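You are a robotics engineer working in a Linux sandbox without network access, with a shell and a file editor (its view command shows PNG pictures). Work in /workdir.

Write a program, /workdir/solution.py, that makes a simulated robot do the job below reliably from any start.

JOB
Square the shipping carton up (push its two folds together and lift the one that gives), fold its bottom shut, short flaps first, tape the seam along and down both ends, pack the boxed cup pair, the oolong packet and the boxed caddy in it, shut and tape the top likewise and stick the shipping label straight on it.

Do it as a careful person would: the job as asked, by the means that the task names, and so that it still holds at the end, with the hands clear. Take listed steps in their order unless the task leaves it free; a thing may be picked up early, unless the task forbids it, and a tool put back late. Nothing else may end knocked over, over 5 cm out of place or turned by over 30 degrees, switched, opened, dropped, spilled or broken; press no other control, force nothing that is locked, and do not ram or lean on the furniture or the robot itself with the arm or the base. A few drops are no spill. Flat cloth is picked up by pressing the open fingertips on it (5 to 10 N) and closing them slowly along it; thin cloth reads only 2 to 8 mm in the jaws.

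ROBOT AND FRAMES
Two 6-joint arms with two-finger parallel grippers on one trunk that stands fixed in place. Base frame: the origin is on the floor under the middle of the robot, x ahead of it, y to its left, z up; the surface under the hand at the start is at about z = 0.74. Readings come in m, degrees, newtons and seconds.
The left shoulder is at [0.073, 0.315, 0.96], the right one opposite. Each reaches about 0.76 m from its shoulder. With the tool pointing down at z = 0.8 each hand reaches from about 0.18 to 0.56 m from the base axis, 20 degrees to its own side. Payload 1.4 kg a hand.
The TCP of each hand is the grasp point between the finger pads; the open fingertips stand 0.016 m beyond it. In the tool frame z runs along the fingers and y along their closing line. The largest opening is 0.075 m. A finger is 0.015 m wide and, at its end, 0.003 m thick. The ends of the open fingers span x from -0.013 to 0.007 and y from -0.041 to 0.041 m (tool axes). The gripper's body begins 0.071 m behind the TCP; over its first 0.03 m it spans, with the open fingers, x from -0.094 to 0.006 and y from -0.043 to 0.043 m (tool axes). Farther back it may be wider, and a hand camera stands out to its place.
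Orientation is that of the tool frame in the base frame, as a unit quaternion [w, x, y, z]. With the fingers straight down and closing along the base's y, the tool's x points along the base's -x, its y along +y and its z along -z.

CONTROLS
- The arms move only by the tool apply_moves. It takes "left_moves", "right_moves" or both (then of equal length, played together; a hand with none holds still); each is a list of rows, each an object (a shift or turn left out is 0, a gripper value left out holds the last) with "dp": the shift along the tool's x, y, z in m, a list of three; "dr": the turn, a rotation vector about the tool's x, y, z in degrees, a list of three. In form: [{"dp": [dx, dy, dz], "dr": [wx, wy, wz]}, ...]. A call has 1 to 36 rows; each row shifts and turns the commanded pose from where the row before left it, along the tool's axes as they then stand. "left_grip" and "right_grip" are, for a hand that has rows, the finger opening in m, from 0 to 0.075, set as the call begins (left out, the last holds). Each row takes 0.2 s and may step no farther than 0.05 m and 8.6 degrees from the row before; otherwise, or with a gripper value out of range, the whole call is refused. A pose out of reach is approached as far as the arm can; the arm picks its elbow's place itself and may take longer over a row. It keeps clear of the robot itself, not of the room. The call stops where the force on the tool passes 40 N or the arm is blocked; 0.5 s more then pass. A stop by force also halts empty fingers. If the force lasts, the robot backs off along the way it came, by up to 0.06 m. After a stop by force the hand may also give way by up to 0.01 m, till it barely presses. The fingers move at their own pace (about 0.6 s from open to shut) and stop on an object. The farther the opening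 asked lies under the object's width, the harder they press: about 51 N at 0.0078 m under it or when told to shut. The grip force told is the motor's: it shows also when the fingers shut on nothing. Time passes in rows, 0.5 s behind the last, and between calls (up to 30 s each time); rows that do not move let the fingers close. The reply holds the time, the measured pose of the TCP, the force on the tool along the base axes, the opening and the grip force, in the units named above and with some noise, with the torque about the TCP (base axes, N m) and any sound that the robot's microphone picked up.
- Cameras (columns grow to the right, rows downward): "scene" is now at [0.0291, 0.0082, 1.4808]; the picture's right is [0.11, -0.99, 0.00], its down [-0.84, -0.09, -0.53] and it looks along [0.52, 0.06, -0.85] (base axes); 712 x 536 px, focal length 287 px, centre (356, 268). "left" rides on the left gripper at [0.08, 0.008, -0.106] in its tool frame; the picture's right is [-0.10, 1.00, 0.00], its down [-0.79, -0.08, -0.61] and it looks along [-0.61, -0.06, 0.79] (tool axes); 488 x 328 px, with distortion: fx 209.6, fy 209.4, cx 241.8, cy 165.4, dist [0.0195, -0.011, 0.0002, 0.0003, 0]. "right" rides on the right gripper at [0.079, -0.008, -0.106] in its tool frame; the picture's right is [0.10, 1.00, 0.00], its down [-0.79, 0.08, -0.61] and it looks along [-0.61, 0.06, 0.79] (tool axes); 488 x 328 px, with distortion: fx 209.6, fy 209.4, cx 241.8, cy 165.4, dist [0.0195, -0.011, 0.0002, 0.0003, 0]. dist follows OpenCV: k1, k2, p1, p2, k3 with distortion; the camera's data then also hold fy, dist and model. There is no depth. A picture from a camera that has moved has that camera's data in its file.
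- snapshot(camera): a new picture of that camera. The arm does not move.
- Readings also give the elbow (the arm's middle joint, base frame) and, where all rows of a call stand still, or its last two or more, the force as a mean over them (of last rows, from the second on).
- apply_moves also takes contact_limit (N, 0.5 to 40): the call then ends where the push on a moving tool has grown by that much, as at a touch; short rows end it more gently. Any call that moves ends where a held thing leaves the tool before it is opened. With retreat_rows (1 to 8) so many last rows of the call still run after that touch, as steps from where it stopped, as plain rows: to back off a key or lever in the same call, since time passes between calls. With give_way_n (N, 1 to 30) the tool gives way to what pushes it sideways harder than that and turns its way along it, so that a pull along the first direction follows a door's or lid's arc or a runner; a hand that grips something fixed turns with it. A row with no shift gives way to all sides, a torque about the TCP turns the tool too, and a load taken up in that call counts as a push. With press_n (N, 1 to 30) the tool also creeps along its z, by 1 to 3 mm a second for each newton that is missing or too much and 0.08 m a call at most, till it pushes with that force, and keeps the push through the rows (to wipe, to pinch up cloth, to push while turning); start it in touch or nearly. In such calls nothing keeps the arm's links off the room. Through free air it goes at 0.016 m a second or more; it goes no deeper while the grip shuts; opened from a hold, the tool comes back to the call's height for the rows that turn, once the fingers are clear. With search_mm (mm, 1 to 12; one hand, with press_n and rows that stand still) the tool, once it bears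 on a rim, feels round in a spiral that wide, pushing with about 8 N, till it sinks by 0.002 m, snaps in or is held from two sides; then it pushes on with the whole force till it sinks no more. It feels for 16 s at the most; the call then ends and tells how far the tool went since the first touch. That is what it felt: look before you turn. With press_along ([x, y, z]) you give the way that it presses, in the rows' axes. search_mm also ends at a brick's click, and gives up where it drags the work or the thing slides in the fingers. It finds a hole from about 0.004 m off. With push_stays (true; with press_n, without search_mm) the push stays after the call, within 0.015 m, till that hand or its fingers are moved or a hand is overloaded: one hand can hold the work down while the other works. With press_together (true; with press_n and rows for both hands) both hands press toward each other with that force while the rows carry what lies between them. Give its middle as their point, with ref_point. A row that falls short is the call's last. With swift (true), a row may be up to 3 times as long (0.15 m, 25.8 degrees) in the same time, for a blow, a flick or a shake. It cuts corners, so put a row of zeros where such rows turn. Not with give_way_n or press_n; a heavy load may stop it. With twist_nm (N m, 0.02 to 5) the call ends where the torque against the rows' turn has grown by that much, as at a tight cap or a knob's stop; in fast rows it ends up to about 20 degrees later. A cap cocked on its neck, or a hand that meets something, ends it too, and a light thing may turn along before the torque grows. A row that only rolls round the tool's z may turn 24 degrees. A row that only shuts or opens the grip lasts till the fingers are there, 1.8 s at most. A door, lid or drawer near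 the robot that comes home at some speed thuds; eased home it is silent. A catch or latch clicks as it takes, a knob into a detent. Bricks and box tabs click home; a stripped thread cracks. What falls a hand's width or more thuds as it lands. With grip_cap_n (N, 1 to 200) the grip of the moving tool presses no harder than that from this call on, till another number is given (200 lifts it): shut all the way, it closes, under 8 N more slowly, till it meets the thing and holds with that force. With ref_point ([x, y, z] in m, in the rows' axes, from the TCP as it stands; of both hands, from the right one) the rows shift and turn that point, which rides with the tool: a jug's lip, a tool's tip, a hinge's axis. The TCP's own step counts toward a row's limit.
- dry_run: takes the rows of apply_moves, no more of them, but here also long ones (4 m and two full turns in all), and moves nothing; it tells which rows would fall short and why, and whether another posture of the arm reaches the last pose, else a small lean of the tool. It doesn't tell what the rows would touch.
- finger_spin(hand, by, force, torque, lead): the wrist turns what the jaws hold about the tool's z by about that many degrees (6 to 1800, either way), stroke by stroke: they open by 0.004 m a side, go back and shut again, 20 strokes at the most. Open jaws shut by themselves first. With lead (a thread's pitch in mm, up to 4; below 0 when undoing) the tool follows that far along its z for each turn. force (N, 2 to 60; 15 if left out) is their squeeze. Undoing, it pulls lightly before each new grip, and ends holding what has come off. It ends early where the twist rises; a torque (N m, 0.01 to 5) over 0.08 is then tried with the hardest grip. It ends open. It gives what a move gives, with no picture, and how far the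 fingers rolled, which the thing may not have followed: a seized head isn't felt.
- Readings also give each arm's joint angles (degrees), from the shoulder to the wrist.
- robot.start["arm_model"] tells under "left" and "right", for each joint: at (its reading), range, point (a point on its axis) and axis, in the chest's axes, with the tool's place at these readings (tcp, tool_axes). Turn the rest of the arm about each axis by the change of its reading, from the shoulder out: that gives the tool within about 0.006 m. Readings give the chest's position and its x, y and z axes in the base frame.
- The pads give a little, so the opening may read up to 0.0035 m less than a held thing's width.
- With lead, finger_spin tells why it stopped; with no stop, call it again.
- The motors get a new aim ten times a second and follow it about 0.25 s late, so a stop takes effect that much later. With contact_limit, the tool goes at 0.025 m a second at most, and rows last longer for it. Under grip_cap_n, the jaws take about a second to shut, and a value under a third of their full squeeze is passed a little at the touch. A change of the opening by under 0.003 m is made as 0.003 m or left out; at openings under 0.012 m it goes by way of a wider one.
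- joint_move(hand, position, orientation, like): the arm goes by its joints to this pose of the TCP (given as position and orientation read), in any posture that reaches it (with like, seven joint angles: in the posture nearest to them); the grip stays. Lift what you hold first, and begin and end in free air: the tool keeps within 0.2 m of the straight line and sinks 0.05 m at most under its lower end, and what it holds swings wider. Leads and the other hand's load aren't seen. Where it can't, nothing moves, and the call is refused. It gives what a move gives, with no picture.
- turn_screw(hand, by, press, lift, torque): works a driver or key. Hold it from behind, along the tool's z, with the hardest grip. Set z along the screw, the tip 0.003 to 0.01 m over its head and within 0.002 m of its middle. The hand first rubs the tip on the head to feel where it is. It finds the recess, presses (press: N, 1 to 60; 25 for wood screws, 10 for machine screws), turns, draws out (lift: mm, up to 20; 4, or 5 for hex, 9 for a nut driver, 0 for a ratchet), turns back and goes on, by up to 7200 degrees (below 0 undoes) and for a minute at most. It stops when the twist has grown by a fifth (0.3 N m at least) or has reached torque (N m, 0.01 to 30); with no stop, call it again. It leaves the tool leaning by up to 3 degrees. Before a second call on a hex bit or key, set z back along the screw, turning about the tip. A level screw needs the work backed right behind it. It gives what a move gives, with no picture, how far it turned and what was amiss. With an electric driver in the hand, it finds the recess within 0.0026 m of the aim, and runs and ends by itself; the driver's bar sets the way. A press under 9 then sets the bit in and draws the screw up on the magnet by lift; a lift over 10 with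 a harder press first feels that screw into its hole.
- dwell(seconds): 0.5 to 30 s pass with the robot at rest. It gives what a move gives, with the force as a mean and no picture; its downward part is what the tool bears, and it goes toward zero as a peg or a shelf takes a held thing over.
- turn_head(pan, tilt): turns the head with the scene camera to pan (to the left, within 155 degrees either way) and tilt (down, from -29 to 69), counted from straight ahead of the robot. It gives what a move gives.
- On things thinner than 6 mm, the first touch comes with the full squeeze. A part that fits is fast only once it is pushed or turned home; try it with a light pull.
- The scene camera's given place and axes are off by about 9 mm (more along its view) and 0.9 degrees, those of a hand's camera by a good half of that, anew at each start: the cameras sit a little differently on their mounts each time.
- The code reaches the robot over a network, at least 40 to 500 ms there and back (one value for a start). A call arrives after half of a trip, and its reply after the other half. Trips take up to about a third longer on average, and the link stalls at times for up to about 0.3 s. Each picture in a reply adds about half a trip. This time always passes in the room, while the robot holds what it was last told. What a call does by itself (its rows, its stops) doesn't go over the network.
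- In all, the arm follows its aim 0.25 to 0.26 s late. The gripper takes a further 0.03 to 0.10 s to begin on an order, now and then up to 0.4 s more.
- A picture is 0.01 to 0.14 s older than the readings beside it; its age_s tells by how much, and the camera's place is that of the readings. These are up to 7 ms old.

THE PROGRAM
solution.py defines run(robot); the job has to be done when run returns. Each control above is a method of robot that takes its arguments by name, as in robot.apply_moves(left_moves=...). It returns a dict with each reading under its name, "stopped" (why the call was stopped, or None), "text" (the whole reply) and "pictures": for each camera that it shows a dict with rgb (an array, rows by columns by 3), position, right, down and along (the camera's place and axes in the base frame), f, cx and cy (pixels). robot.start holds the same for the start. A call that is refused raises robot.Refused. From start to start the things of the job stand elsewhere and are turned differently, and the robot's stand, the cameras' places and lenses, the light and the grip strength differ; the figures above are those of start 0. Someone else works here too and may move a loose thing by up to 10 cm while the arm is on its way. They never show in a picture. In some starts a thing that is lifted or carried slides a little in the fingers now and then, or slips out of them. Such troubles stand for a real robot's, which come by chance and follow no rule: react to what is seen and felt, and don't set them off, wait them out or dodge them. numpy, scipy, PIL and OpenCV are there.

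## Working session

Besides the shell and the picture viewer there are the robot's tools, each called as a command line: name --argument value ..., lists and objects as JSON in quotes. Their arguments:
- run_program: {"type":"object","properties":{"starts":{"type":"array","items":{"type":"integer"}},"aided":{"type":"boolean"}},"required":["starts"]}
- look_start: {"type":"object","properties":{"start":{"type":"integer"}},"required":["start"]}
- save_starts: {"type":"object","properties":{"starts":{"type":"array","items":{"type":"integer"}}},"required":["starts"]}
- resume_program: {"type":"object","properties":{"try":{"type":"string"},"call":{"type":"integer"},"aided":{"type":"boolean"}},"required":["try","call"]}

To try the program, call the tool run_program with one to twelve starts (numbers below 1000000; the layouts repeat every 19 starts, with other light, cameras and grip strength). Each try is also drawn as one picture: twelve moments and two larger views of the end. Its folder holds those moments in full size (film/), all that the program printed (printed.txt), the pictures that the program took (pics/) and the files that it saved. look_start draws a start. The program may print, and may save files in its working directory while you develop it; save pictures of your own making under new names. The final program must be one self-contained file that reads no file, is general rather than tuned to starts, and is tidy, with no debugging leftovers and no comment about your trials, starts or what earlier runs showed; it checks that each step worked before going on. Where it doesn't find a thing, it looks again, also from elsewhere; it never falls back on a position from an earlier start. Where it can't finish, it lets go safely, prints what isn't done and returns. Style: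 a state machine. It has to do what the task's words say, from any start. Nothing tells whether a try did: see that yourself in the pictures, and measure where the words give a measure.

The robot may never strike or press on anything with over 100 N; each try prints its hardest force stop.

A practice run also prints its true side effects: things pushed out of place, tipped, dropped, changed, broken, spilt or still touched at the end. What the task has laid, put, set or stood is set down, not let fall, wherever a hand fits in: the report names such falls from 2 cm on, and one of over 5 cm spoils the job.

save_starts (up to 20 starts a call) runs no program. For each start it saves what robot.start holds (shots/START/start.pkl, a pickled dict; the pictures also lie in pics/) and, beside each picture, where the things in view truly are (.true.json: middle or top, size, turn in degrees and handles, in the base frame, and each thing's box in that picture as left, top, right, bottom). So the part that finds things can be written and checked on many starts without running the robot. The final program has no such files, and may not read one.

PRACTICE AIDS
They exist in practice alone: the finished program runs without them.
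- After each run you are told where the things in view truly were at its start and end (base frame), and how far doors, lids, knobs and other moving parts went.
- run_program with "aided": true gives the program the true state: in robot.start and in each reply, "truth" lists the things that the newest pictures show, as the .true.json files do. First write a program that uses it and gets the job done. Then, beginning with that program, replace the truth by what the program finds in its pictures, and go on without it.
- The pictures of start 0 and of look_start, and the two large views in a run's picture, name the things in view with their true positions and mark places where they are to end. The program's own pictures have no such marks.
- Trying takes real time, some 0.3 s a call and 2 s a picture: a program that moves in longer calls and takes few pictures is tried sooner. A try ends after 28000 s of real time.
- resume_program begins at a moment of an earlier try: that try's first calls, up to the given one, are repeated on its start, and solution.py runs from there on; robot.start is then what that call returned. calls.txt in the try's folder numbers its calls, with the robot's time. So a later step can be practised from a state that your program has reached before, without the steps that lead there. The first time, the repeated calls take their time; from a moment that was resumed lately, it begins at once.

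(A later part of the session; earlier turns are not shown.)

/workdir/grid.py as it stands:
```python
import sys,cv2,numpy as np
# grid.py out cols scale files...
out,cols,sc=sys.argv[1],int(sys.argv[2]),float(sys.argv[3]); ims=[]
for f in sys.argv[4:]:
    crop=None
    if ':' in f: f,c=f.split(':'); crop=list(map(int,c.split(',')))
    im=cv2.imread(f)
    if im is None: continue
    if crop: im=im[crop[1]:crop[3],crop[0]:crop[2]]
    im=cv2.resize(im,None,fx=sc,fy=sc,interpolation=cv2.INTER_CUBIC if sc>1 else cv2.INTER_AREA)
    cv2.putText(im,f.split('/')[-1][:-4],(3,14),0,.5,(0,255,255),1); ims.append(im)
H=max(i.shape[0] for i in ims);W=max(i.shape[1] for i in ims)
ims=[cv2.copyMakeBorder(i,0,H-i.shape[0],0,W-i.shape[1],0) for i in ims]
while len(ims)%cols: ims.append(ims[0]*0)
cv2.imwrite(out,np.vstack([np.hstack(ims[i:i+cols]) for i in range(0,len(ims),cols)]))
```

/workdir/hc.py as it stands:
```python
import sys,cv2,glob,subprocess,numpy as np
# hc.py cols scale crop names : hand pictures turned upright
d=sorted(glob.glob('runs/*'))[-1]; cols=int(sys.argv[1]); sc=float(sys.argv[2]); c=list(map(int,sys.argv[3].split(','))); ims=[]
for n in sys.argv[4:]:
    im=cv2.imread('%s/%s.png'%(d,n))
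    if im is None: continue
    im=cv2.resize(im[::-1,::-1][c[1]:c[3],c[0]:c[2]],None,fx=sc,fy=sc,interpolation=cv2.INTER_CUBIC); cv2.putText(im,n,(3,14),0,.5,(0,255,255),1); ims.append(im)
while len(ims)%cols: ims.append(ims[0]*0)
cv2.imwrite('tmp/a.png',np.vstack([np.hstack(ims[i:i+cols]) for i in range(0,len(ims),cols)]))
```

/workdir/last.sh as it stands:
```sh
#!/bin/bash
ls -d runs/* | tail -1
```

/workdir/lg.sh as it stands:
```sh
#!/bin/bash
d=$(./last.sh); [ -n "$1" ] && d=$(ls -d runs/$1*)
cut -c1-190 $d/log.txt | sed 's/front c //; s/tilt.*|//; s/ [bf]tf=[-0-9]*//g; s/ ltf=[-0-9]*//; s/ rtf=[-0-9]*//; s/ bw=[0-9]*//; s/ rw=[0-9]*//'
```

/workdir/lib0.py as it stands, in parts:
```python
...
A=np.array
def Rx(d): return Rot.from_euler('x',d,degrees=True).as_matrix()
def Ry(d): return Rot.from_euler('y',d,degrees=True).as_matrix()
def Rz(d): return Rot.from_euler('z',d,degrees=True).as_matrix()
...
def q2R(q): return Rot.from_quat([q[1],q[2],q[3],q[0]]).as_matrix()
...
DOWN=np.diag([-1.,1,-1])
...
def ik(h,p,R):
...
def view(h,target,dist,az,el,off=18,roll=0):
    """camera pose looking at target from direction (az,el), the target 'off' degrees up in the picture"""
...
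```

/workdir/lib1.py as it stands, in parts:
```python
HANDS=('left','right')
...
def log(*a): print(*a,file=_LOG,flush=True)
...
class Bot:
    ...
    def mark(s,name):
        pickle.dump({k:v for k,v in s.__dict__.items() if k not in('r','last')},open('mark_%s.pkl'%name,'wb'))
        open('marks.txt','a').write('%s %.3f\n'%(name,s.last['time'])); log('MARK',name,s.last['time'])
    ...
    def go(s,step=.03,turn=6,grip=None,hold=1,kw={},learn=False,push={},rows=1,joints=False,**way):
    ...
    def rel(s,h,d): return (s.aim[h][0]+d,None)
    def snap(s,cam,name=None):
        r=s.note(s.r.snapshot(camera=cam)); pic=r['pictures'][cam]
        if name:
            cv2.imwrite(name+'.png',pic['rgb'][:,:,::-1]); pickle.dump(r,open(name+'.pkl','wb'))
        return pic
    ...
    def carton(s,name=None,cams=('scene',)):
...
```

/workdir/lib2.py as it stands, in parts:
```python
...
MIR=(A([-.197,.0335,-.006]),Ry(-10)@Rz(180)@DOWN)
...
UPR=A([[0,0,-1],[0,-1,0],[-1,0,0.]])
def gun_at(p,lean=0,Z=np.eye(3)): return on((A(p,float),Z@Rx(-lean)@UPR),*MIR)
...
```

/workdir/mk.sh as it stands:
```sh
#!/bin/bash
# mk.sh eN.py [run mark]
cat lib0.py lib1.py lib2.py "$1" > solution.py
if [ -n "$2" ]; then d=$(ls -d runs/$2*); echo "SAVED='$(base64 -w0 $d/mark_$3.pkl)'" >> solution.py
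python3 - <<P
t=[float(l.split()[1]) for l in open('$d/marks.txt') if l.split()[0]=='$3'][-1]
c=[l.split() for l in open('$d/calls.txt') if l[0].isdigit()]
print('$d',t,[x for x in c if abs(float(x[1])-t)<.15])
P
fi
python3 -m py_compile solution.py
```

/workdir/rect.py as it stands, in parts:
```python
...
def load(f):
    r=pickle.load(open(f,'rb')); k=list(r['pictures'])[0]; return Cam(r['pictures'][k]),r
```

View /workdir/tmp/a.png

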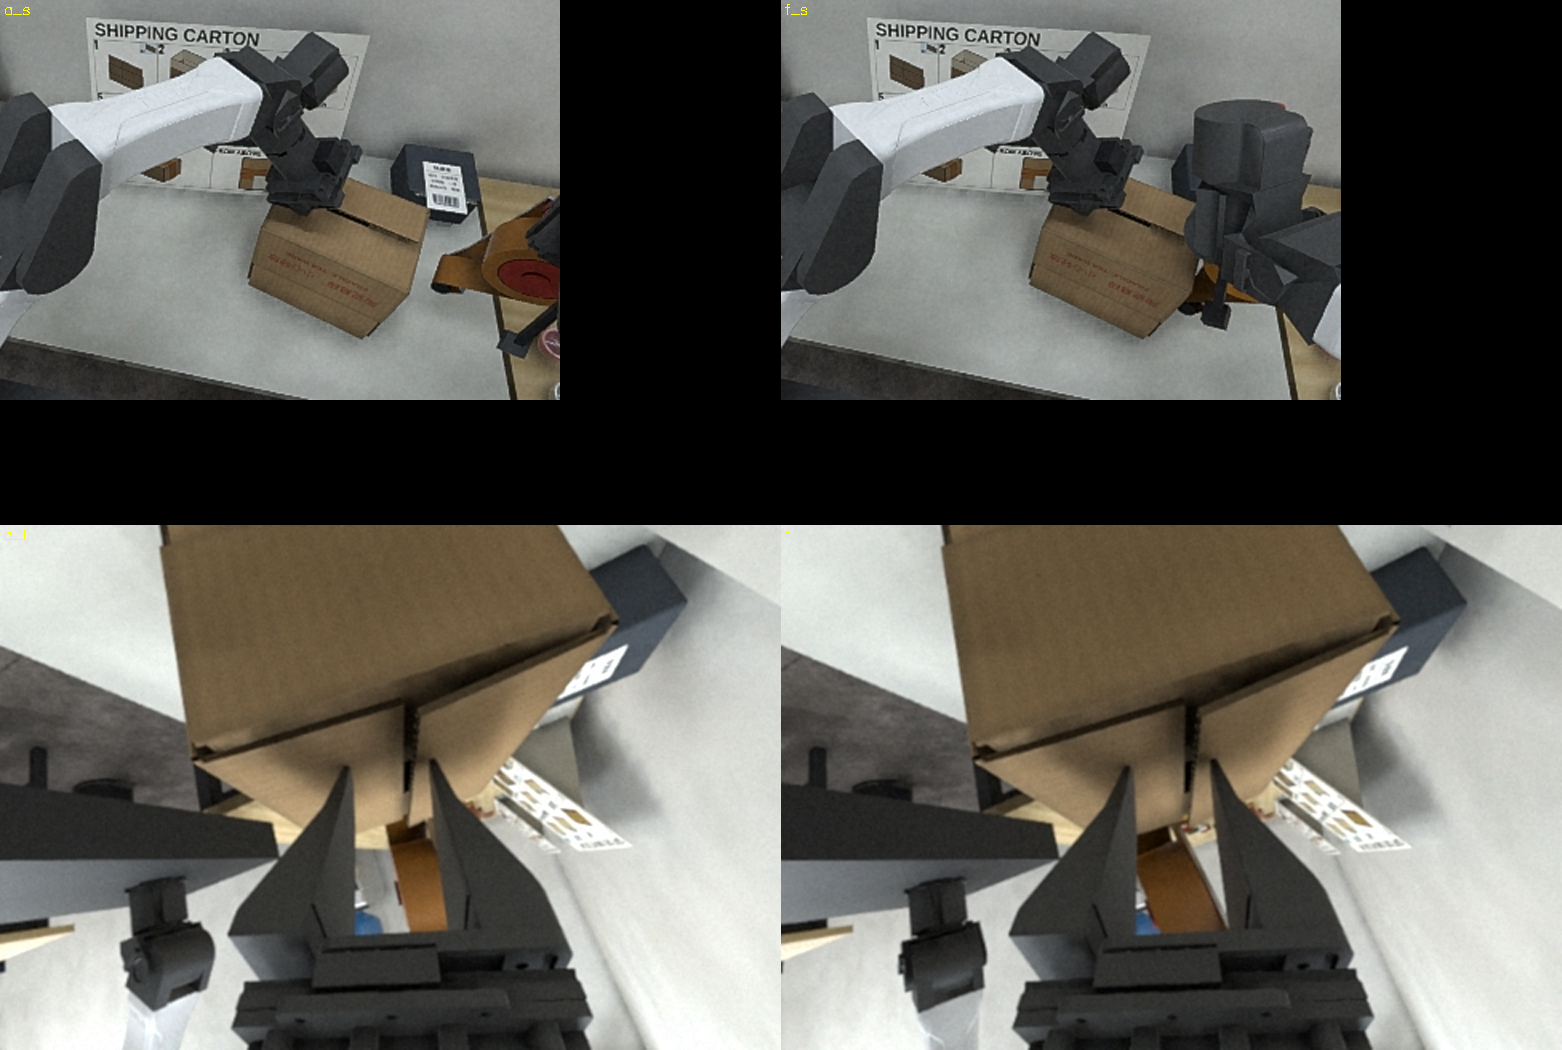

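```bash
cd /workdir && cat > t.py <<'E'
exec(open('lib0.py').read())
TIP=A([-.003,0,.016]);HANDS=('left','right')
def tip(p,R,t=TIP): return (A(p,float)-R@t,R)
exec(open('lib2.py').read())
import glob
for f in sorted(glob.glob('runs/03[5-9]*/*_s.pkl')+glob.glob('runs/04*/*_s.pkl')):
    r=pickle.load(open(f,'rb'))
    g=[t for t in r['truth'] if 'gun' in t['name']]
    if not g or 'right_position' not in r: continue
    g=g[0]; p,R=A(r['right_position']),q2R(r['right_orientation'])
    Rg=R@MIR[1].T; pg=p-Rg@MIR[0]
    c=pg+Rg@[-.1415,.0505,0]; hd=pg+Rg@[-.235,.0335,0]
    print(f[5:],'roller',pg,'dc',np.round((g['centre']-c)*1000),'dh',np.round((g['handles'][0]-hd)*1000) if 'handles' in g else '',g['yaw'],g['tilt'],np.round(r['right_ft_force']))
E
python3 t.py
```

```text
(no output)
```

```bash
cd /workdir && python3 - <<'E'
import pickle,glob
for f in ['runs/041_start2/a_s.pkl','runs/041_start2/g_l.pkl']:
    r=pickle.load(open(f,'rb')); print(r.keys()); print(r['text'][:600]); print([t for t in r['truth'] if 'gun' in t['name']]); print({k:v for k,v in list(r['pictures'].values())[0].items() if k!='rgb'})
E
```

```text
dict_keys(['stopped', 'text', 'taken', 'truth', 'pictures'])
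taken
[{'name': 'red tape gun', 'centre': [0.396, -0.342, 1.006], 'size': [0.307, 0.125, 0.058], 'yaw': 3.0, 'tilt': 94, 'foot_top_z': [0.849, 1.163], 'handles': [[0.394, -0.326, 1.1]]}]
{'position': array([0.0287, 0.0154, 1.482 ]), 'right': array([ 2.003e-01, -9.797e-01,  1.000e-04]), 'down': array([-0.8241, -0.1685, -0.5408]), 'along': array([ 0.5299,  0.1082, -0.8411]), 'f': 304.5, 'cx': 356.0, 'cy': 268.0, 'age_s': 0.039}
dict_keys(['stopped', 'text', 'taken', 'truth', 'pictures'])
taken
[{'name': 'red tape gun', 'centre': [0.499, -0.032, 1.038], 'size': [0.307, 0.125, 0.058], 'yaw': -106.0, 'tilt': 90, 'foot_top_z': [0.877, 1.2], 'handles': [[0.517, 0.034, 1.105]]}]
{'position': array([0.2361, 0.0454, 0.9016]), 'right': array([ 0.347 ,  0.9378, -0.0118]), 'down': array([-0.2984,  0.1223,  0.9466]), 'along': array([ 0.8891, -0.325 ,  0.3224]), 'f': 209.6, 'cx': 241.8, 'cy': 165.4, 'fy': 209.4, 'dist': array([ 0.0195, -0.011 ,  0.0002,  0.0003,  0.    ]), 'model': 'radial', 'age_s': 0.055}
```

```bash
cd /workdir && cat > e25.py <<'E'
def run(robot):
    b=Bot(robot); C,Z=b.v['CZ']; W=4.5
    G=lambda u,z,lean=0: gun_at(C+Z@[0,u,z],lean,Z)
    def pf(F,ang):
        t=math.radians(ang); return {'right':Z@[0,F*math.cos(t),-F*math.sin(t)]+[0,0,W]}
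    b.go(step=.008,right=G(-.085,-.06),push=pf(0,0)); b.carton('a',('scene',))
    b.go(step=.008,right=G(-.085,.028)); b.carton('b',('scene',))
    b.go(step=.006,right=G(-.075,.0175),push=pf(6,90)); b.carton('c',('scene',))
    b.go(step=.008,right=G(-.01,.0175),push=pf(8,90)); b.carton('f',('scene','left'))
    b.go(step=.01,left=b.rel('left',[0,.01,.04]),push={'left':[0,0,0]})
    b.go(joints=True,left=view('left',C+Z@[0,.11,-.02],.25,170,0,24,0))
    b.go(step=.008,right=[G(.04,.0175,10),G(.08,.0175,20)],push=pf(5,90)); b.carton('g',('scene','left'))
    b.mark('b')
E
./mk.sh e25.py 041 a
```

```text
runs/041_start2 220.0 [['180', '220.0', 's', 'apply_moves'], ['181', '220.1', 's', 'snapshot']]
```

resume_program --try "041_start2" --call 182 --aided true

```text
start 2: the program ran to its end; ended at 242 s after 14 calls; force stops 0; side effects: pc gun is still touched; picture: runs/042_start2/film.png
truly, at the start (base frame, m): shipping carton middle [0.451, 0.109, 0.742], turned -90.0 degrees; boxed cup pair middle [0.312, 0.384, 0.759], turned -35.0 degrees; shipping carton inside top [0.408, 0.109, 0.813], turned -90.0 degrees; oolong packet middle [0.453, 0.318, 0.757], turned 132.0 degrees; boxed caddy middle [0.554, 0.417, 0.76], turned -129.0 degrees; shipping label middle [0.628, -0.335, 0.815], turned -90.0 degrees; shipping carton back bottom flap middle [0.366, -0.03, 0.751], turned to 0.0 degrees (shut 90.0, open 0.0); millstone lid middle [0.345, 0.51, 0.752], turned 90.0 degrees; shipping carton back wall middle [0.45, -0.031, 0.751], turned to 178.0 degrees (shut 90.0, open 0.0); shipping carton front bottom flap middle [0.367, 0.109, 0.742], turned to 0.0 degrees (shut 90.0, open 0.0); millstone bowl middle [0.475, 0.524,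 0.771], turned -30.0 degrees; shipping carton left bottom flap middle [0.371, 0.14, 0.748], turned to 0.0 degrees (shut 90.0, open 0.0); shipping carton left wall middle [0.451, 0.139, 0.748], turned to 2.0 degrees (shut 90.0, open 0.0); infuser basket middle [0.335, 0.6, 0.758], turned 90.0 degrees; shipping carton back top flap middle [0.534, -0.031, 0.751], turned to 0.0 degrees (shut 90.0, open 0.0); shipping carton left top flap middle [0.531, 0.139, 0.748], turned to 0.0 degrees (shut 90.0, open 0.0)
truly, at the end (base frame, m): shipping carton middle [0.388, -0.13, 0.859], turned -107.0 degrees; shipping carton inside top [0.457, -0.151, 0.901], turned -107.0 degrees; oolong packet middle [0.453, 0.318, 0.757], turned 132.0 degrees; boxed caddy middle [0.554, 0.417, 0.76], turned -129.0 degrees; red tape gun middle [0.48, -0.086, 1.071], turned -102.0 degrees; shipping carton left bottom flap middle [0.479, -0.086, 0.903], turned to 90.0 degrees (shut 90.0, open 0.0); shipping carton front bottom flap middle [0.422, -0.141, 0.907], turned to 90.3 degrees (shut 90.0, open 0.0); shipping carton left wall middle [0.488, -0.051, 0.859], turned to 92.6 degrees (shut 90.0, open 0.0); shipping carton back bottom flap middle [0.493, -0.156, 0.907], turned to 89.8 degrees (shut 90.0, open 0.0); shipping carton front top flap middle [0.388, -0.13, 0.775], turned to -0.8 degrees (shut 90.0, open 0.0); shipping carton right bottom flap middle [0.436, -0.211, 0.903], turned to 90.0 degrees (shut 90.0, open 0.0); carton leaflet middle [0.656, 0.065, 0.886], turned -84.0 degrees
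truly, parts that move: shipping carton back bottom flap turns from 90 (shut) to 0 (open) degrees: 0 at the start, 0 to 89.8 on the way, 89.8 at the end; shipping carton back wall turns from 90 (shut) to 0 (open) degrees: 178 at the start, 87.4 to 178 on the way, 87.4 at the end; shipping carton front bottom flap turns from 90 (shut) to 0 (open) degrees: 0 at the start, 0 to 90.3 on the way, 90.3 at the end; shipping carton left bottom flap turns from 90 (shut) to 0 (open) degrees: 0 at the start, 0 to 90 on the way, 90 at the end; shipping carton left wall turns from 90 (shut) to 0 (open) degrees: 2 at the start, 2 to 92.6 on the way, 92.6 at the end; shipping carton back top flap turns from 90 (shut) to 0 (open) degrees: 0 at the start, 0 to 0 on the way, 0 at the end; shipping carton left top flap turns from 90 (shut) to 0 (open) degrees: 0 at the start, 0 to 1 on the way, 1 at the end; shipping carton right bottom flap turns from 90 (shut) to 0 (open) degrees: 90 at the start, 90 to 90 on the way, 90 at the end
```

```bash
cd /workdir && ./lg.sh | tail -40; cat $(./last.sh)/printed.txt | tail -5; tail -3 $(./last.sh)/calls.txt; d=$(./last.sh); python3 grid.py tmp/a.png 2 1.5 $d/a_s.png:350,180,600,380 $d/c_s.png:350,180,600,380 $d/f_l.png $d/g_l.png
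```

```text
t222.8 r [ 0.4187 -0.2805  1.0273] e [ -7 -15 -13] [-2.4  2.3 -3.3] F [-2.2 -3.1 -5. ] w 0.0217
   CARTON a [0.389, -0.13, 0.859] yaw -107.0  bbf=82 fbf=90 lbf=90 lw=92 rbf=90
t226.1 r [ 0.4258 -0.2719  1.1298] e [ 0 -6  2] [ 0.5 -1.3 -2.2] F [-1.5 -1.5 -5.8] w 0.0217
   CARTON b [0.389, -0.13, 0.859] yaw -107.0  bbf=82 fbf=90 lbf=90 lw=92 rbf=90
  >> heard: rip
t227.6 r [ 0.4299 -0.2604  1.1178] e [ 1 -4  0] [ 0.  -0.4 -1.6] F [ 0.2 -1.3  2.6] w 0.0217
   CARTON c [0.388, -0.13, 0.859] yaw -107.0  bbf=89 fbf=90 lbf=90 lw=92 rbf=90
  >> heard: rip, rip
t230.3 r [ 0.449  -0.1999  1.1178] e [ 0 -6  0] [-0.6 -0.2 -1.1] F [-3.3 -2.1  4.3] w 0.0217
   CARTON f [0.388, -0.13, 0.859] yaw -107.0  bbf=89 fbf=90 lbf=90 lw=92 rbf=90
t232.3 l [ 0.4507 -0.082   0.9586] e [-2 -2 -1] [-0.4  0.3 -0.4] F [-1.5  0.5 -1.7] w 0.035
t236.5 l [ 0.3594 -0.0259  0.9328] e [-6 -2 -3] [ 0.8  1.1 -1.2] F [-0.3 -0.1  1.8] w 0.035
  >> heard: rip, rip, rip
t241.4 r [ 0.5007 -0.0531  1.1188] e [  2 -10   2] [-1.2  0.2 -1.5] F [-2.2 -3.2 -0.5] w 0.0217
   CARTON g [0.388, -0.13, 0.859] yaw -107.0  bbf=89 fbf=90 lbf=90 lw=92 rbf=90
MARK b 241.4
194 241.4 s apply_moves
195 241.5 s snapshot
196 241.6 s snapshot
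```

View /workdir/tmp/a.png

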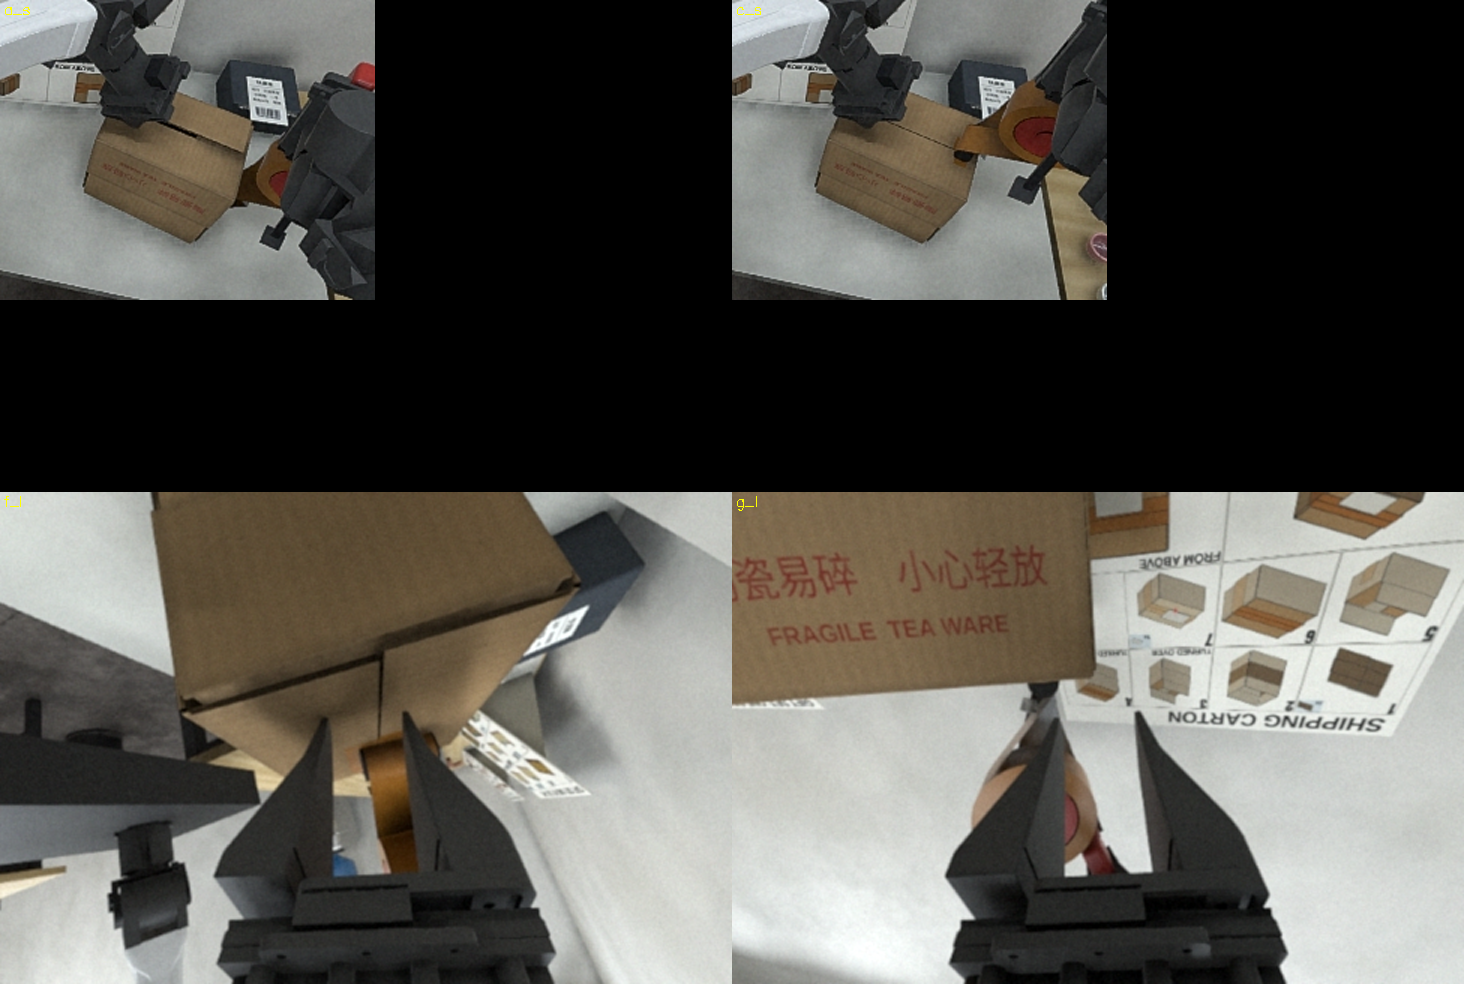

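```bash
cd /workdir && ./lg.sh 036 | grep -v "^  *red\|CARTON" | head -20; cat >> lib2.py <<'E'
def gun_true(truth,C,Z):
    g=truth.get('red tape gun')
    if not g: return None
    c=(A(g['centre'])-C)@Z; h=(A(g['handles'][0])-C)@Z; d=c-h
    lean=math.degrees(math.atan2(-d[1],-d[2])-math.atan2(.017,.0935))
    Rg=Rx(-lean)@UPR; r=c+Rg@[.1415,-.0505,0]+[d[0]*1.5,0,0]
    return np.round(r*1000),round(lean,1),g['tilt']
E
cat > t.py <<'E'
exec(open('lib0.py').read())
TIP=A([-.003,0,.016]);HANDS=('left','right')
def tip(p,R,t=TIP): return (A(p,float)-R@t,R)
exec(open('lib2.py').read())
import glob
for run,m in(('036','035'),('037','035'),('041','041'),('042','041')):
  C,Z=pickle.load(open(glob.glob('runs/%s*/mark_a.pkl'%m)[0],'rb'))['v']['CZ']
  for f in sorted(glob.glob('runs/%s*/*_s.pkl'%run)):
    r=pickle.load(open(f,'rb')); print(f,gun_true({t['name']:t for t in r['truth']},C,Z))
E
python3 t.py
```

```text
t212.6 r [ 0.4541 -0.1542  1.0582] e [ 2 -3  3] [ 0.9 -0.9 -1.3] F [-1.7 -2.8 -5.4] w 0.0217
t214.6 r [ 0.4547 -0.152   1.0586] e [3 0 4] [ 1.5 -1.2 -1.1] F [-2.6 -6.3 -5. ] w 0.0217
  >> heard: rip
t217.1 r [ 0.4567 -0.1357  1.1228] e [ 5 16 23] [ 8.7 -5.3  1.3] F [ 0.8  1.7 -5.7] w 0.0217
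  >> heard: rip
t219.6 r [ 0.4591 -0.1372  1.1112] e [ 4  2 -6] [ 2.4  0.1 -0.6] F [-1.6 -1.5 -1.8] w 0.0217
  >> heard: rip
t222.1 r [ 0.468  -0.1067  1.1125] e [ 1 -7 -5] [-1.1  0.7 -2.1] F [-2.4 -2.8  3.1] w 0.0217
  >> heard: rip
t224.5 r [ 0.479  -0.0693  1.1132] e [ 1 -9 -4] [-1.9  0.9 -2. ] F [-1.9 -3.5  2.7] w 0.0217
MARK a 224.5
runs/036_start2/b_s.pkl (array([  11., -113.,  -38.]), -1.2, 94)
runs/036_start2/c_s.pkl (array([ 17., -64.,  34.]), -10.1, 96)
runs/036_start2/d_s.pkl (array([  7., -90.,  17.]), -2.8, 93)
runs/036_start2/e_s.pkl (array([  8., -70.,  18.]), 0.4, 93)
runs/036_start2/f_s.pkl (array([  7., -35.,  17.]), 1.7, 93)
runs/037_start2/a_s.pkl (array([  8., -34.,  18.]), 1.7, 93)
runs/037_start2/b_s.pkl (array([ 8., 51., 18.]), 1.0, 93)
runs/037_start2/c_s.pkl (array([11., 93., 17.]), 0.1, 93)
runs/037_start2/d_s.pkl (array([  8., 114.,   7.]), -0.2, 93)
runs/037_start2/e0_s.pkl (array([ 12., 111.,  -4.]), 0.2, 93)
runs/037_start2/e15_s.pkl (array([ 14., 114.,  -3.]), -1.2, 94)
runs/037_start2/e30_s.pkl (array([ 17., 124.,  -3.]), -3.6, 95)
runs/037_start2/e45_s.pkl (array([ 18., 140.,  -2.]), -7.0, 96)
runs/037_start2/f_s.pkl (array([ 21., 158.,  -7.]), -3.6, 95)
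runs/041_start2/a_s.pkl (array([  11., -146.,  -37.]), -1.5, 94)
runs/041_start2/f_s.pkl (array([ -41., -116.,  -48.]), 16.9, 83)
runs/041_start2/g_s.pkl (array([  8.,  86., -11.]), 35.3, 90)
runs/042_start2/a_s.pkl (array([  -6., -116.,  -77.]), 3.2, 91)
runs/042_start2/b_s.pkl (array([  9., -89.,  28.]), -1.1, 94)
runs/042_start2/c_s.pkl (array([  7., -78.,  17.]), -0.9, 93)
runs/042_start2/f_s.pkl (array([  7., -16.,  18.]), -0.3, 93)
runs/042_start2/g_s.pkl (array([ 5., 67., 18.]), 20.4, 93)
```

```bash
cd /workdir && cat > e26.py <<'E'
def run(robot):
    b=Bot(robot); C,Z=b.v['CZ']; W=4.5
    G=lambda u,z,lean=0: gun_at(C+Z@[0,u,z],lean,Z)
    def tr(n):
        b.carton(n,('left',)); log('      ',gun_true(b.truth,C,Z))
    b.quiet=True
    b.go(joints=True,grip={'left':.075},left=view('left',C+Z@[0,.14,.012],.2,150,8,20,0))
    b.go(step=.008,right=G(.1,.0175,15),push={'right':[0,0,W-2]}); tr('a')
    b.go(step=.008,right=G(.13,.019,10),push={'right':[0,0,W]}); tr('b')
    b.go(step=.008,right=G(.16,.019,5)); tr('c')
    b.go(step=.008,right=G(.195,.019,0)); tr('d'); b.mark('a')
    for k,(u,z,l) in enumerate(((.195,.01,-10),(.195,.0,-20),(.195,-.01,-30),(.195,-.02,-35),(.2,-.03,-35),(.22,-.04,-35))):
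        r=b.go(step=.005,turn=3,right=G(u,z,l)); tr('e%d'%k)
        if 'snap' in r['text']: break
    robot.dwell(seconds=2); tr('f')
    b.go(step=.01,right=[G(u+.02,z+.02,l),G(u+.02,.08,0)]); tr('g')
    b.mark('b')
E
./mk.sh e26.py 042 b
```

```text
runs/042_start2 241.4 [['194', '241.4', 's', 'apply_moves'], ['195', '241.5', 's', 'snapshot']]
```

resume_program --try "042_start2" --call 196 --aided true

```text
start 2: the program ran to its end; ended at 257 s after 15 calls; force stops 0; side effects: pc gun is still touched; picture: runs/043_start2/film.png
truly, at the start (base frame, m): shipping carton middle [0.451, 0.109, 0.742], turned -90.0 degrees; boxed cup pair middle [0.312, 0.384, 0.759], turned -35.0 degrees; shipping carton inside top [0.408, 0.109, 0.813], turned -90.0 degrees; oolong packet middle [0.453, 0.318, 0.757], turned 132.0 degrees; boxed caddy middle [0.554, 0.417, 0.76], turned -129.0 degrees; shipping label middle [0.628, -0.335, 0.815], turned -90.0 degrees; shipping carton back bottom flap middle [0.366, -0.03, 0.751], turned to 0.0 degrees (shut 90.0, open 0.0); millstone lid middle [0.345, 0.51, 0.752], turned 90.0 degrees; shipping carton back wall middle [0.45, -0.031, 0.751], turned to 178.0 degrees (shut 90.0, open 0.0); shipping carton front bottom flap middle [0.367, 0.109, 0.742], turned to 0.0 degrees (shut 90.0, open 0.0); millstone bowl middle [0.475, 0.524, 0.771], turned -30.0 degrees; shipping carton left bottom flap middle [0.371, 0.14, 0.748], turned to 0.0 degrees (shut 90.0, open 0.0); shipping carton left wall middle [0.451, 0.139, 0.748], turned to 2.0 degrees (shut 90.0, open 0.0); infuser basket middle [0.335, 0.6, 0.758], turned 90.0 degrees; shipping carton back top flap middle [0.534, -0.031, 0.751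], turned to 0.0 degrees (shut 90.0, open 0.0); shipping carton left top flap middle [0.531, 0.139, 0.748], turned to 0.0 degrees (shut 90.0, open 0.0)
truly, at the end (base frame, m): shipping carton middle [0.393, -0.13, 0.859], turned -108.0 degrees; boxed cup pair middle [0.312, 0.384, 0.759], turned -35.0 degrees; oolong packet middle [0.453, 0.318, 0.757], turned 132.0 degrees; boxed caddy middle [0.554, 0.417, 0.76], turned -129.0 degrees; red tape gun middle [0.504, 0.02, 1.119], turned 20.0 degrees; shipping carton left bottom flap middle [0.485, -0.087, 0.903], turned to 90.0 degrees (shut 90.0, open 0.0); shipping carton left wall middle [0.494, -0.052, 0.859], turned to 92.6 degrees (shut 90.0, open 0.0); shipping carton front bottom flap middle [0.427, -0.141, 0.907], turned to 90.3 degrees (shut 90.0, open 0.0); shipping carton back bottom flap middle [0.498, -0.157, 0.907], turned to 89.8 degrees (shut 90.0, open 0.0); shipping carton left top flap middle [0.494, -0.053, 0.779], turned to 1.0 degrees (shut 90.0, open 0.0); shipping carton front top flap middle [0.393, -0.13, 0.775], turned to -0.5 degrees (shut 90.0, open 0.0); carton leaflet middle [0.656, 0.065, 0.886], turned -84.0 degrees
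truly, parts that move: shipping carton back bottom flap turns from 90 (shut) to 0 (open) degrees: 0 at the start, 0 to 89.8 on the way, 89.8 at the end; shipping carton back wall turns from 90 (shut) to 0 (open) degrees: 178 at the start, 87.4 to 178 on the way, 87.4 at the end; shipping carton front bottom flap turns from 90 (shut) to 0 (open) degrees: 0 at the start, 0 to 90.3 on the way, 90.3 at the end; shipping carton left bottom flap turns from 90 (shut) to 0 (open) degrees: 0 at the start, 0 to 90 on the way, 90 at the end; shipping carton left wall turns from 90 (shut) to 0 (open) degrees: 2 at the start, 2 to 92.6 on the way, 92.6 at the end; shipping carton back top flap turns from 90 (shut) to 0 (open) degrees: 0 at the start, 0 to 0 on the way, 0 at the end; shipping carton left top flap turns from 90 (shut) to 0 (open) degrees: 0 at the start, 0 to 1 on the way, 1 at the end; shipping carton right bottom flap turns from 90 (shut) to 0 (open) degrees: 90 at the start, 90 to 90 on the way, 90 at the end
```

```bash
cd /workdir && ./lg.sh | cut -c1-100| tail -40; cat $(./last.sh)/printed.txt | tail -5; python3 hc.py 4 1.5 130,130,380,300 a_l b_l c_l d_l e0_l e1_l e2_l e3_l e4_l e5_l f_l g_l
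```

```text
  >> left hand out of reach, approached as far as the arm can: row 5 (row 5: the arm would meet the 
   CARTON a [0.394, -0.13, 0.859] yaw -108.0  bbf=89 fbf=90 lbf=90 lw=92 rbf=90
       (array([10., 76., 18.]), 17.7, 93)
   CARTON b [0.393, -0.13, 0.859] yaw -108.0  bbf=89 fbf=90 lbf=90 lw=92 rbf=90
       (array([  8., 111.,  22.]), 12.6, 93)
   CARTON c [0.393, -0.13, 0.859] yaw -108.0  bbf=89 fbf=90 lbf=90 lw=92 rbf=90
       (array([  9., 125.,  20.]), 9.4, 93)
   CARTON d [0.393, -0.13, 0.859] yaw -108.0  bbf=89 fbf=90 lbf=90 lw=92 rbf=90
       (array([ 13., 159.,  20.]), 3.8, 93)
MARK a 248.6
  >> heard: snap
   CARTON e0 [0.393, -0.13, 0.859] yaw -108.0  bbf=89 fbf=90 lbf=90 lw=92 rbf=90
       (array([ 19., 206.,  40.]), -14.5, 95)
   CARTON f [0.393, -0.13, 0.859] yaw -108.0  bbf=89 fbf=90 lbf=90 lw=92 rbf=90
       (array([ 19., 206.,  40.]), -14.5, 95)
   CARTON g [0.393, -0.13, 0.859] yaw -108.0  bbf=89 fbf=90 lbf=90 lw=92 rbf=90
       (array([ -3., 231.,  76.]), -1.5, 92)
MARK b 256.6[ WARN:0@0.035] global loadsave.cpp:275 findDecoder imread_('runs/043_start2/e1_l.png'): can't open/read file: check file path/integrity
[ WARN:0@0.035] global loadsave.cpp:275 findDecoder imread_('runs/043_start2/e2_l.png'): can't open/read file: check file path/integrity
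[ WARN:0@0.035] global loadsave.cpp:275 findDecoder imread_('runs/043_start2/e3_l.png'): can't open/read file: check file path/integrity
[ WARN:0@0.035] global loadsave.cpp:275 findDecoder imread_('runs/043_start2/e4_l.png'): can't open/read file: check file path/integrity
[ WARN:0@0.035] global loadsave.cpp:275 findDecoder imread_('runs/043_start2/e5_l.png'): can't open/read file: check file path/integrity
```

View /workdir/tmp/a.png

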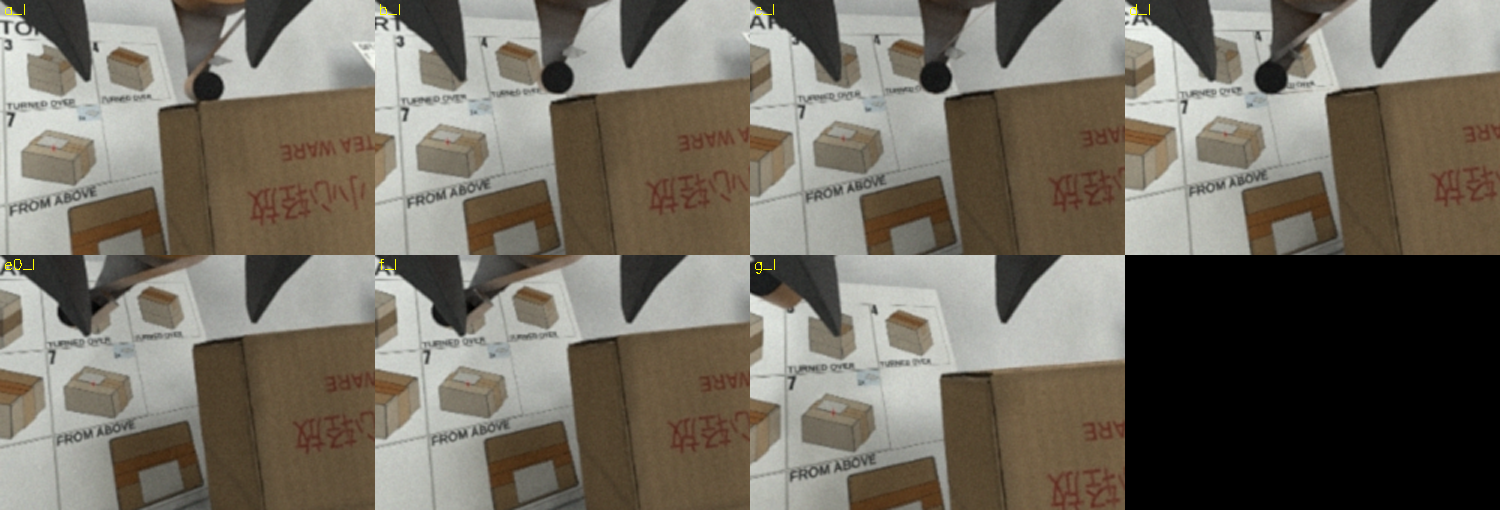

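```bash
cd /workdir && cat > e27.py <<'E'
def run(robot):
    b=Bot(robot); C,Z=b.v['CZ']; W=4.5
    b.quiet=True
    b.go(joints=True,left=([.3,.3,1.0],DOWN))
    b.go(joints=True,right=gun_at([.42,-.42,1.0]))
    b.snap('scene','s')
    b.go(joints=True,left=view('left',C+Z@[0,.09,-.01],.2,115,25,18,0)); b.snap('left','l')
    b.go(joints=True,left=([.3,.3,1.0],DOWN))
    for az,el,roll in((-140,25,90),(-140,25,-90),(-150,25,120),(-150,25,-120),(-150,35,150),(-150,35,-150)):
        P=view('right',C+Z@[0,-.1,-.02],.3,az,el,18,roll); log(az,el,roll,ik('right',*P),P[0]+P[1]@[.2,0,0])
        if ik('right',*P)[1]>0 and (P[0]+P[1]@[.22,0,0])[2]>.83:
            b.go(joints=True,right=P); b.snap('right','r'); break
E
./mk.sh e27.py 043 b
```

```text
runs/043_start2 256.6 [['210', '256.6', 's', 'apply_moves'], ['211', '256.6', 's', 'snapshot']]
```

resume_program --try "043_start2" --call 211 --aided true

```text
start 2: the program ran to its end; ended at 277 s after 8 calls; force stops 0; side effects: pc gun is still touched; picture: runs/044_start2/film.png
truly, at the start (base frame, m): shipping carton middle [0.451, 0.109, 0.742], turned -90.0 degrees; boxed cup pair middle [0.312, 0.384, 0.759], turned -35.0 degrees; shipping carton inside top [0.408, 0.109, 0.813], turned -90.0 degrees; oolong packet middle [0.453, 0.318, 0.757], turned 132.0 degrees; boxed caddy middle [0.554, 0.417, 0.76], turned -129.0 degrees; shipping label middle [0.628, -0.335, 0.815], turned -90.0 degrees; shipping carton back bottom flap middle [0.366, -0.03, 0.751], turned to 0.0 degrees (shut 90.0, open 0.0); millstone lid middle [0.345, 0.51, 0.752], turned 90.0 degrees; shipping carton back wall middle [0.45, -0.031, 0.751], turned to 178.0 degrees (shut 90.0, open 0.0); shipping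 carton front bottom flap middle [0.367, 0.109, 0.742], turned to 0.0 degrees (shut 90.0, open 0.0); millstone bowl middle [0.475, 0.524, 0.771], turned -30.0 degrees; shipping carton left bottom flap middle [0.371, 0.14, 0.748], turned to 0.0 degrees (shut 90.0, open 0.0); shipping carton left wall middle [0.451, 0.139, 0.748], turned to 2.0 degrees (shut 90.0, open 0.0); infuser basket middle [0.335, 0.6, 0.758], turned 90.0 degrees; shipping carton back top flap middle [0.534, -0.031, 0.751], turned to 0.0 degrees (shut 90.0, open 0.0); shipping carton left top flap middle [0.531, 0.139, 0.748], turned to 0.0 degrees (shut 90.0, open 0.0)
truly, at the end (base frame, m): shipping carton middle [0.393, -0.13, 0.859], turned -108.0 degrees; boxed cup pair middle [0.312, 0.384, 0.759], turned -35.0 degrees; shipping carton inside top [0.462, -0.152, 0.901], turned -108.0 degrees; oolong packet middle [0.453, 0.318, 0.757], turned 132.0 degrees; boxed caddy middle [0.554, 0.417, 0.76], turned -129.0 degrees; shipping label middle [0.628, -0.335, 0.815], turned -90.0 degrees; red tape gun middle [0.27, -0.337, 0.955], turned 136.0 degrees; shipping carton right wall middle [0.432, -0.246, 0.859], turned to 92.6 degrees (shut 90.0, open 0.0); shipping carton right bottom flap middle [0.441, -0.212, 0.903], turned to 90.0 degrees (shut 90.0, open 0.0); tasting cup middle [0.32, -0.5, 0.754], turned 90.0 degrees; shipping carton right top flap middle [0.432, -0.246, 0.779], turned to -0.0 degrees (shut 90.0, open 0.0); tasting cup middle [0.4, -0.5, 0.754], turned 90.0 degrees; tasting cup middle [0.24, -0.5, 0.754], turned 90.0 degrees; shipping carton front bottom flap middle [0.427, -0.141, 0.907], turned to 90.3 degrees (shut 90.0, open 0.0); shipping carton back bottom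 flap middle [0.498, -0.157, 0.907], turned to 89.8 degrees (shut 90.0, open 0.0); tasting cup middle [0.32, -0.58, 0.754], turned 90.0 degrees
truly, parts that move: shipping carton back bottom flap turns from 90 (shut) to 0 (open) degrees: 0 at the start, 0 to 89.8 on the way, 89.8 at the end; shipping carton back wall turns from 90 (shut) to 0 (open) degrees: 178 at the start, 87.4 to 178 on the way, 87.4 at the end; shipping carton front bottom flap turns from 90 (shut) to 0 (open) degrees: 0 at the start, 0 to 90.3 on the way, 90.3 at the end; shipping carton left bottom flap turns from 90 (shut) to 0 (open) degrees: 0 at the start, 0 to 90 on the way, 90 at the end; shipping carton left wall turns from 90 (shut) to 0 (open) degrees: 2 at the start, 2 to 92.6 on the way, 92.6 at the end; shipping carton back top flap turns from 90 (shut) to 0 (open) degrees: 0 at the start, 0 to 0 on the way, 0 at the end; shipping carton left top flap turns from 90 (shut) to 0 (open) degrees: 0 at the start, 0 to 1 on the way, 1 at the end; shipping carton front top flap turns from 90 (shut) to 0 (open) degrees: -0.8 at the start, -0.8 to -0.5 on the way, -0.5 at the end
```

```bash
cd /workdir && ./lg.sh | cut -c1-170| tail -40; cat $(./last.sh)/printed.txt | tail -5; d=$(./last.sh); python3 grid.py tmp/a.png 3 1.3 $d/s.png:300,130,600,380 $d/l.png $d/r.png
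```

```text
-140 25 90 (array([-45.2232,  29.4099, 101.7985,  82.4267,  28.5041, -22.4943]), np.float64(5.573271380802723)) [ 0.1711 -0.2678  1.0026]
```

View /workdir/tmp/a.png

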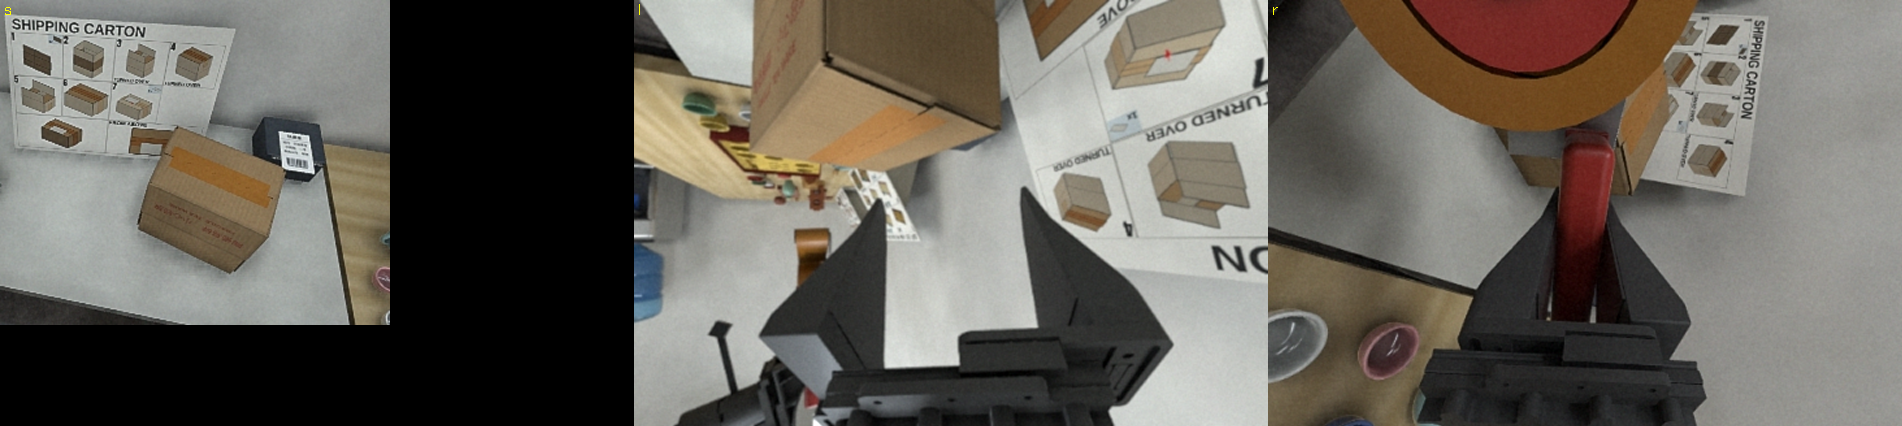

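```bash
cd /workdir && cat > t.py <<'E'
exec(open('lib0.py').read())
TIP=A([-.003,0,.016]);HANDS=('left','right')
def tip(p,R,t=TIP): return (A(p,float)-R@t,R)
exec(open('lib2.py').read())
def marg(C,Z,M,h='right',L=52):
    global MIR
    MIR=M
    out=[]
    for u,z,l in((-.135,-.055,0),(-.1145,0,0),(-.03,.0175,10),(.1,.0175,40),(.1145,0,L),(.1145,-.06,L),(.1145,-.06,L-25),(.15,.03,L-25)):
        q,m=ik(h,*gun_at(C+Z@[0,u,z],l,Z)); out.append(m)
    return A(out)
for name,M in (('MIR-10',(A([-.197,.0335,-.006]),Ry(-10)@Rz(180)@DOWN)),('MIR-25',(A([-.197,.0335,-.006]),Ry(-25)@Rz(180)@DOWN)),('NAT0',(A([-.228,.0335,-.006]),DOWN)),('NAT-15',(A([-.228,.0335,-.006]),Ry(-15)@DOWN)),('NAT-30',(A([-.228,.0335,-.006]),Ry(-30)@DOWN))):
  for yaw in(45,60,75,90):
    print(name,'yaw',yaw,end=' ')
    for x in(.38,.48):
        print('| x',x,' '.join('%4.0f'%min(marg(A([x,y,z]),Rz(yaw),M).min() for z in(.903,.8355)) for y in(-.15,-.1,-.05,0,.05,.1,.15)),end=' ')
    print()
E
python3 t.py; python3 - <<'E'
import json,glob
for i in range(19):
    d={}
    for f in glob.glob('/workdir/shots/%d/pics/*.true.json'%i):
        for t in json.load(open(f))['things']: d[t['name']]=t
    g=lambda n:(d[n]['centre'][:2],d[n]['yaw']) if n in d else None
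    print(i,g('carton leaflet'),g('shipping label'),g('red tape gun'),g('shipping carton'))
E
```

```text
MIR-10 yaw 45 | x 0.38   12   21   28   35   35   35   26 | x 0.48   14   20   26   33   41   46   13 
MIR-10 yaw 60 | x 0.38   -0    9   15   21   27   34   41 | x 0.48    3    9   14   20   26   33   20 
MIR-10 yaw 75 | x 0.38  -16   -9    2    9   14   20   27 | x 0.48  -12   -4    5    9   -0  -14  -31 
MIR-10 yaw 90 | x 0.38  -33  -51  -16   -6    5   10   -5 | x 0.48 -102  -71  -54  -51  -57  -69  -86 
MIR-25 yaw 45 | x 0.38   26   26   26   26   26    3  -38 | x 0.48   34   40   38   37   33   -7  -48 
MIR-25 yaw 60 | x 0.38   13   23   32   35   36   36   30 | x 0.48    1    9   11    7   -2  -15  -33 
MIR-25 yaw 75 | x 0.38   -3    3   13   24   27   12   -7 | x 0.48  -55  -46  -43  -46  -53  -66  -83 
MIR-25 yaw 90 | x 0.38  -30  -20  -16  -18  -26  -40  -58 | x 0.48 -115 -106 -102 -103 -110 -121 -137 
NAT0 yaw 45 | x 0.38  -62  -62  -62  -62  -62  -62  -62 | x 0.48  -62  -62  -62  -62  -62  -62  -62 
NAT0 yaw 60 | x 0.38  -68  -62  -62  -62  -62  -62  -62 | x 0.48  -62  -62  -62  -62  -62  -62  -62 
NAT0 yaw 75 | x 0.38 -139  -86  -62  -62  -62  -62  -62 | x 0.48  -62  -62  -62  -62  -62  -62  -62 
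NAT0 yaw 90 | x 0.38  -92 -157  -82  -62  -62  -62  -62 | x 0.48 -130  -62  -62  -62  -62  -62  -62 
NAT-15 yaw 45 | x 0.38  -45  -46  -50  -53  -56  -58  -60 | x 0.48  -42  -46  -49  -52  -54  -56  -58 
NAT-15 yaw 60 | x 0.38  -38  -40  -42  -46  -50  -52  -54 | x 0.48  -31  -36  -41  -45  -48  -50  -52 
NAT-15 yaw 75 | x 0.38  -76  -57  -34  -37  -42  -45  -48 | x 0.48  -26  -24  -28  -34  -39  -43  -45 
NAT-15 yaw 90 | x 0.38  -24  -72 -157  -27  -29  -35  -39 | x 0.48  -91  -70  -54  -47  -50  -60  -75 
NAT-30 yaw 45 | x 0.38  -60  -61  -62  -61  -60  -61  -62 | x 0.48  -44  -47  -50  -52  -53  -54  -55 
NAT-30 yaw 60 | x 0.38  -47  -49  -51  -51  -52  -52  -53 | x 0.48  -32  -36  -39  -41  -43  -44  -45 
NAT-30 yaw 75 | x 0.38  -29  -35  -38  -40  -41  -42  -42 | x 0.48  -44  -32  -26  -29  -32  -40  -55 
NAT-30 yaw 90 | x 0.38  -38  -40  -20  -25  -28  -30  -35 | x 0.48 -106  -97  -92  -91  -95 -104 -118 
0 None None None ([0.422, 0.078], -93.0)
1 None ([0.676, -0.386], -90.0) ([0.479, -0.34], 0.0) ([0.427, -0.006], -76.0)
2 None ([0.628, -0.335], -90.0) None ([0.451, 0.109], -90.0)
3 None None ([0.379, -0.154], -2.0) ([0.331, 0.196], -63.0)
4 None ([0.734, -0.338], -90.0) None ([0.476, 0.105], -76.0)
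5 None ([0.678, -0.285], -90.0) ([0.479, -0.24], 0.0) ([0.485, 0.125], -90.0)
6 None ([0.581, -0.43], -91.0) None ([0.329, -0.032], -94.0)
7 ([0.393, -0.412], -134.0) ([0.13, -0.619], -134.0) None None
8 ([0.587, 0.202], -86.0) ([0.578, -0.268], -88.0) ([0.379, -0.24], 0.0) ([0.331, 0.105], -65.0)
9 None ([0.631, -0.425], -91.0) None ([0.416, -0.018], -82.0)
10 None ([0.678, -0.335], -90.0) None ([0.485, 0.075], -90.0)
11 None ([0.583, -0.34], -87.0) ([0.378, -0.23], 1.0) ([0.373, 0.114], -89.0)
12 None ([0.528, -0.435], -90.0) None None
13 None ([0.537, -0.267], -90.0) None ([0.314, 0.033], -90.0)
14 None ([0.577, -0.243], -89.0) ([0.379, -0.19], 0.0) ([0.324, 0.212], -60.0)
15 None ([0.633, -0.228], -89.0) ([0.427, -0.182], 2.0) ([0.402, 0.172], -78.0)
16 ([0.551, 0.13], -86.0) ([0.532, -0.317], -94.0) ([0.332, -0.294], -1.0) ([0.313, 0.048], -106.0)
17 None ([0.578, -0.335], -90.0) None ([0.385, 0.075], -90.0)
18 None ([0.578, -0.335], -90.0) ([0.381, -0.252], 1.0) ([0.379, 0.051], -82.0)
```

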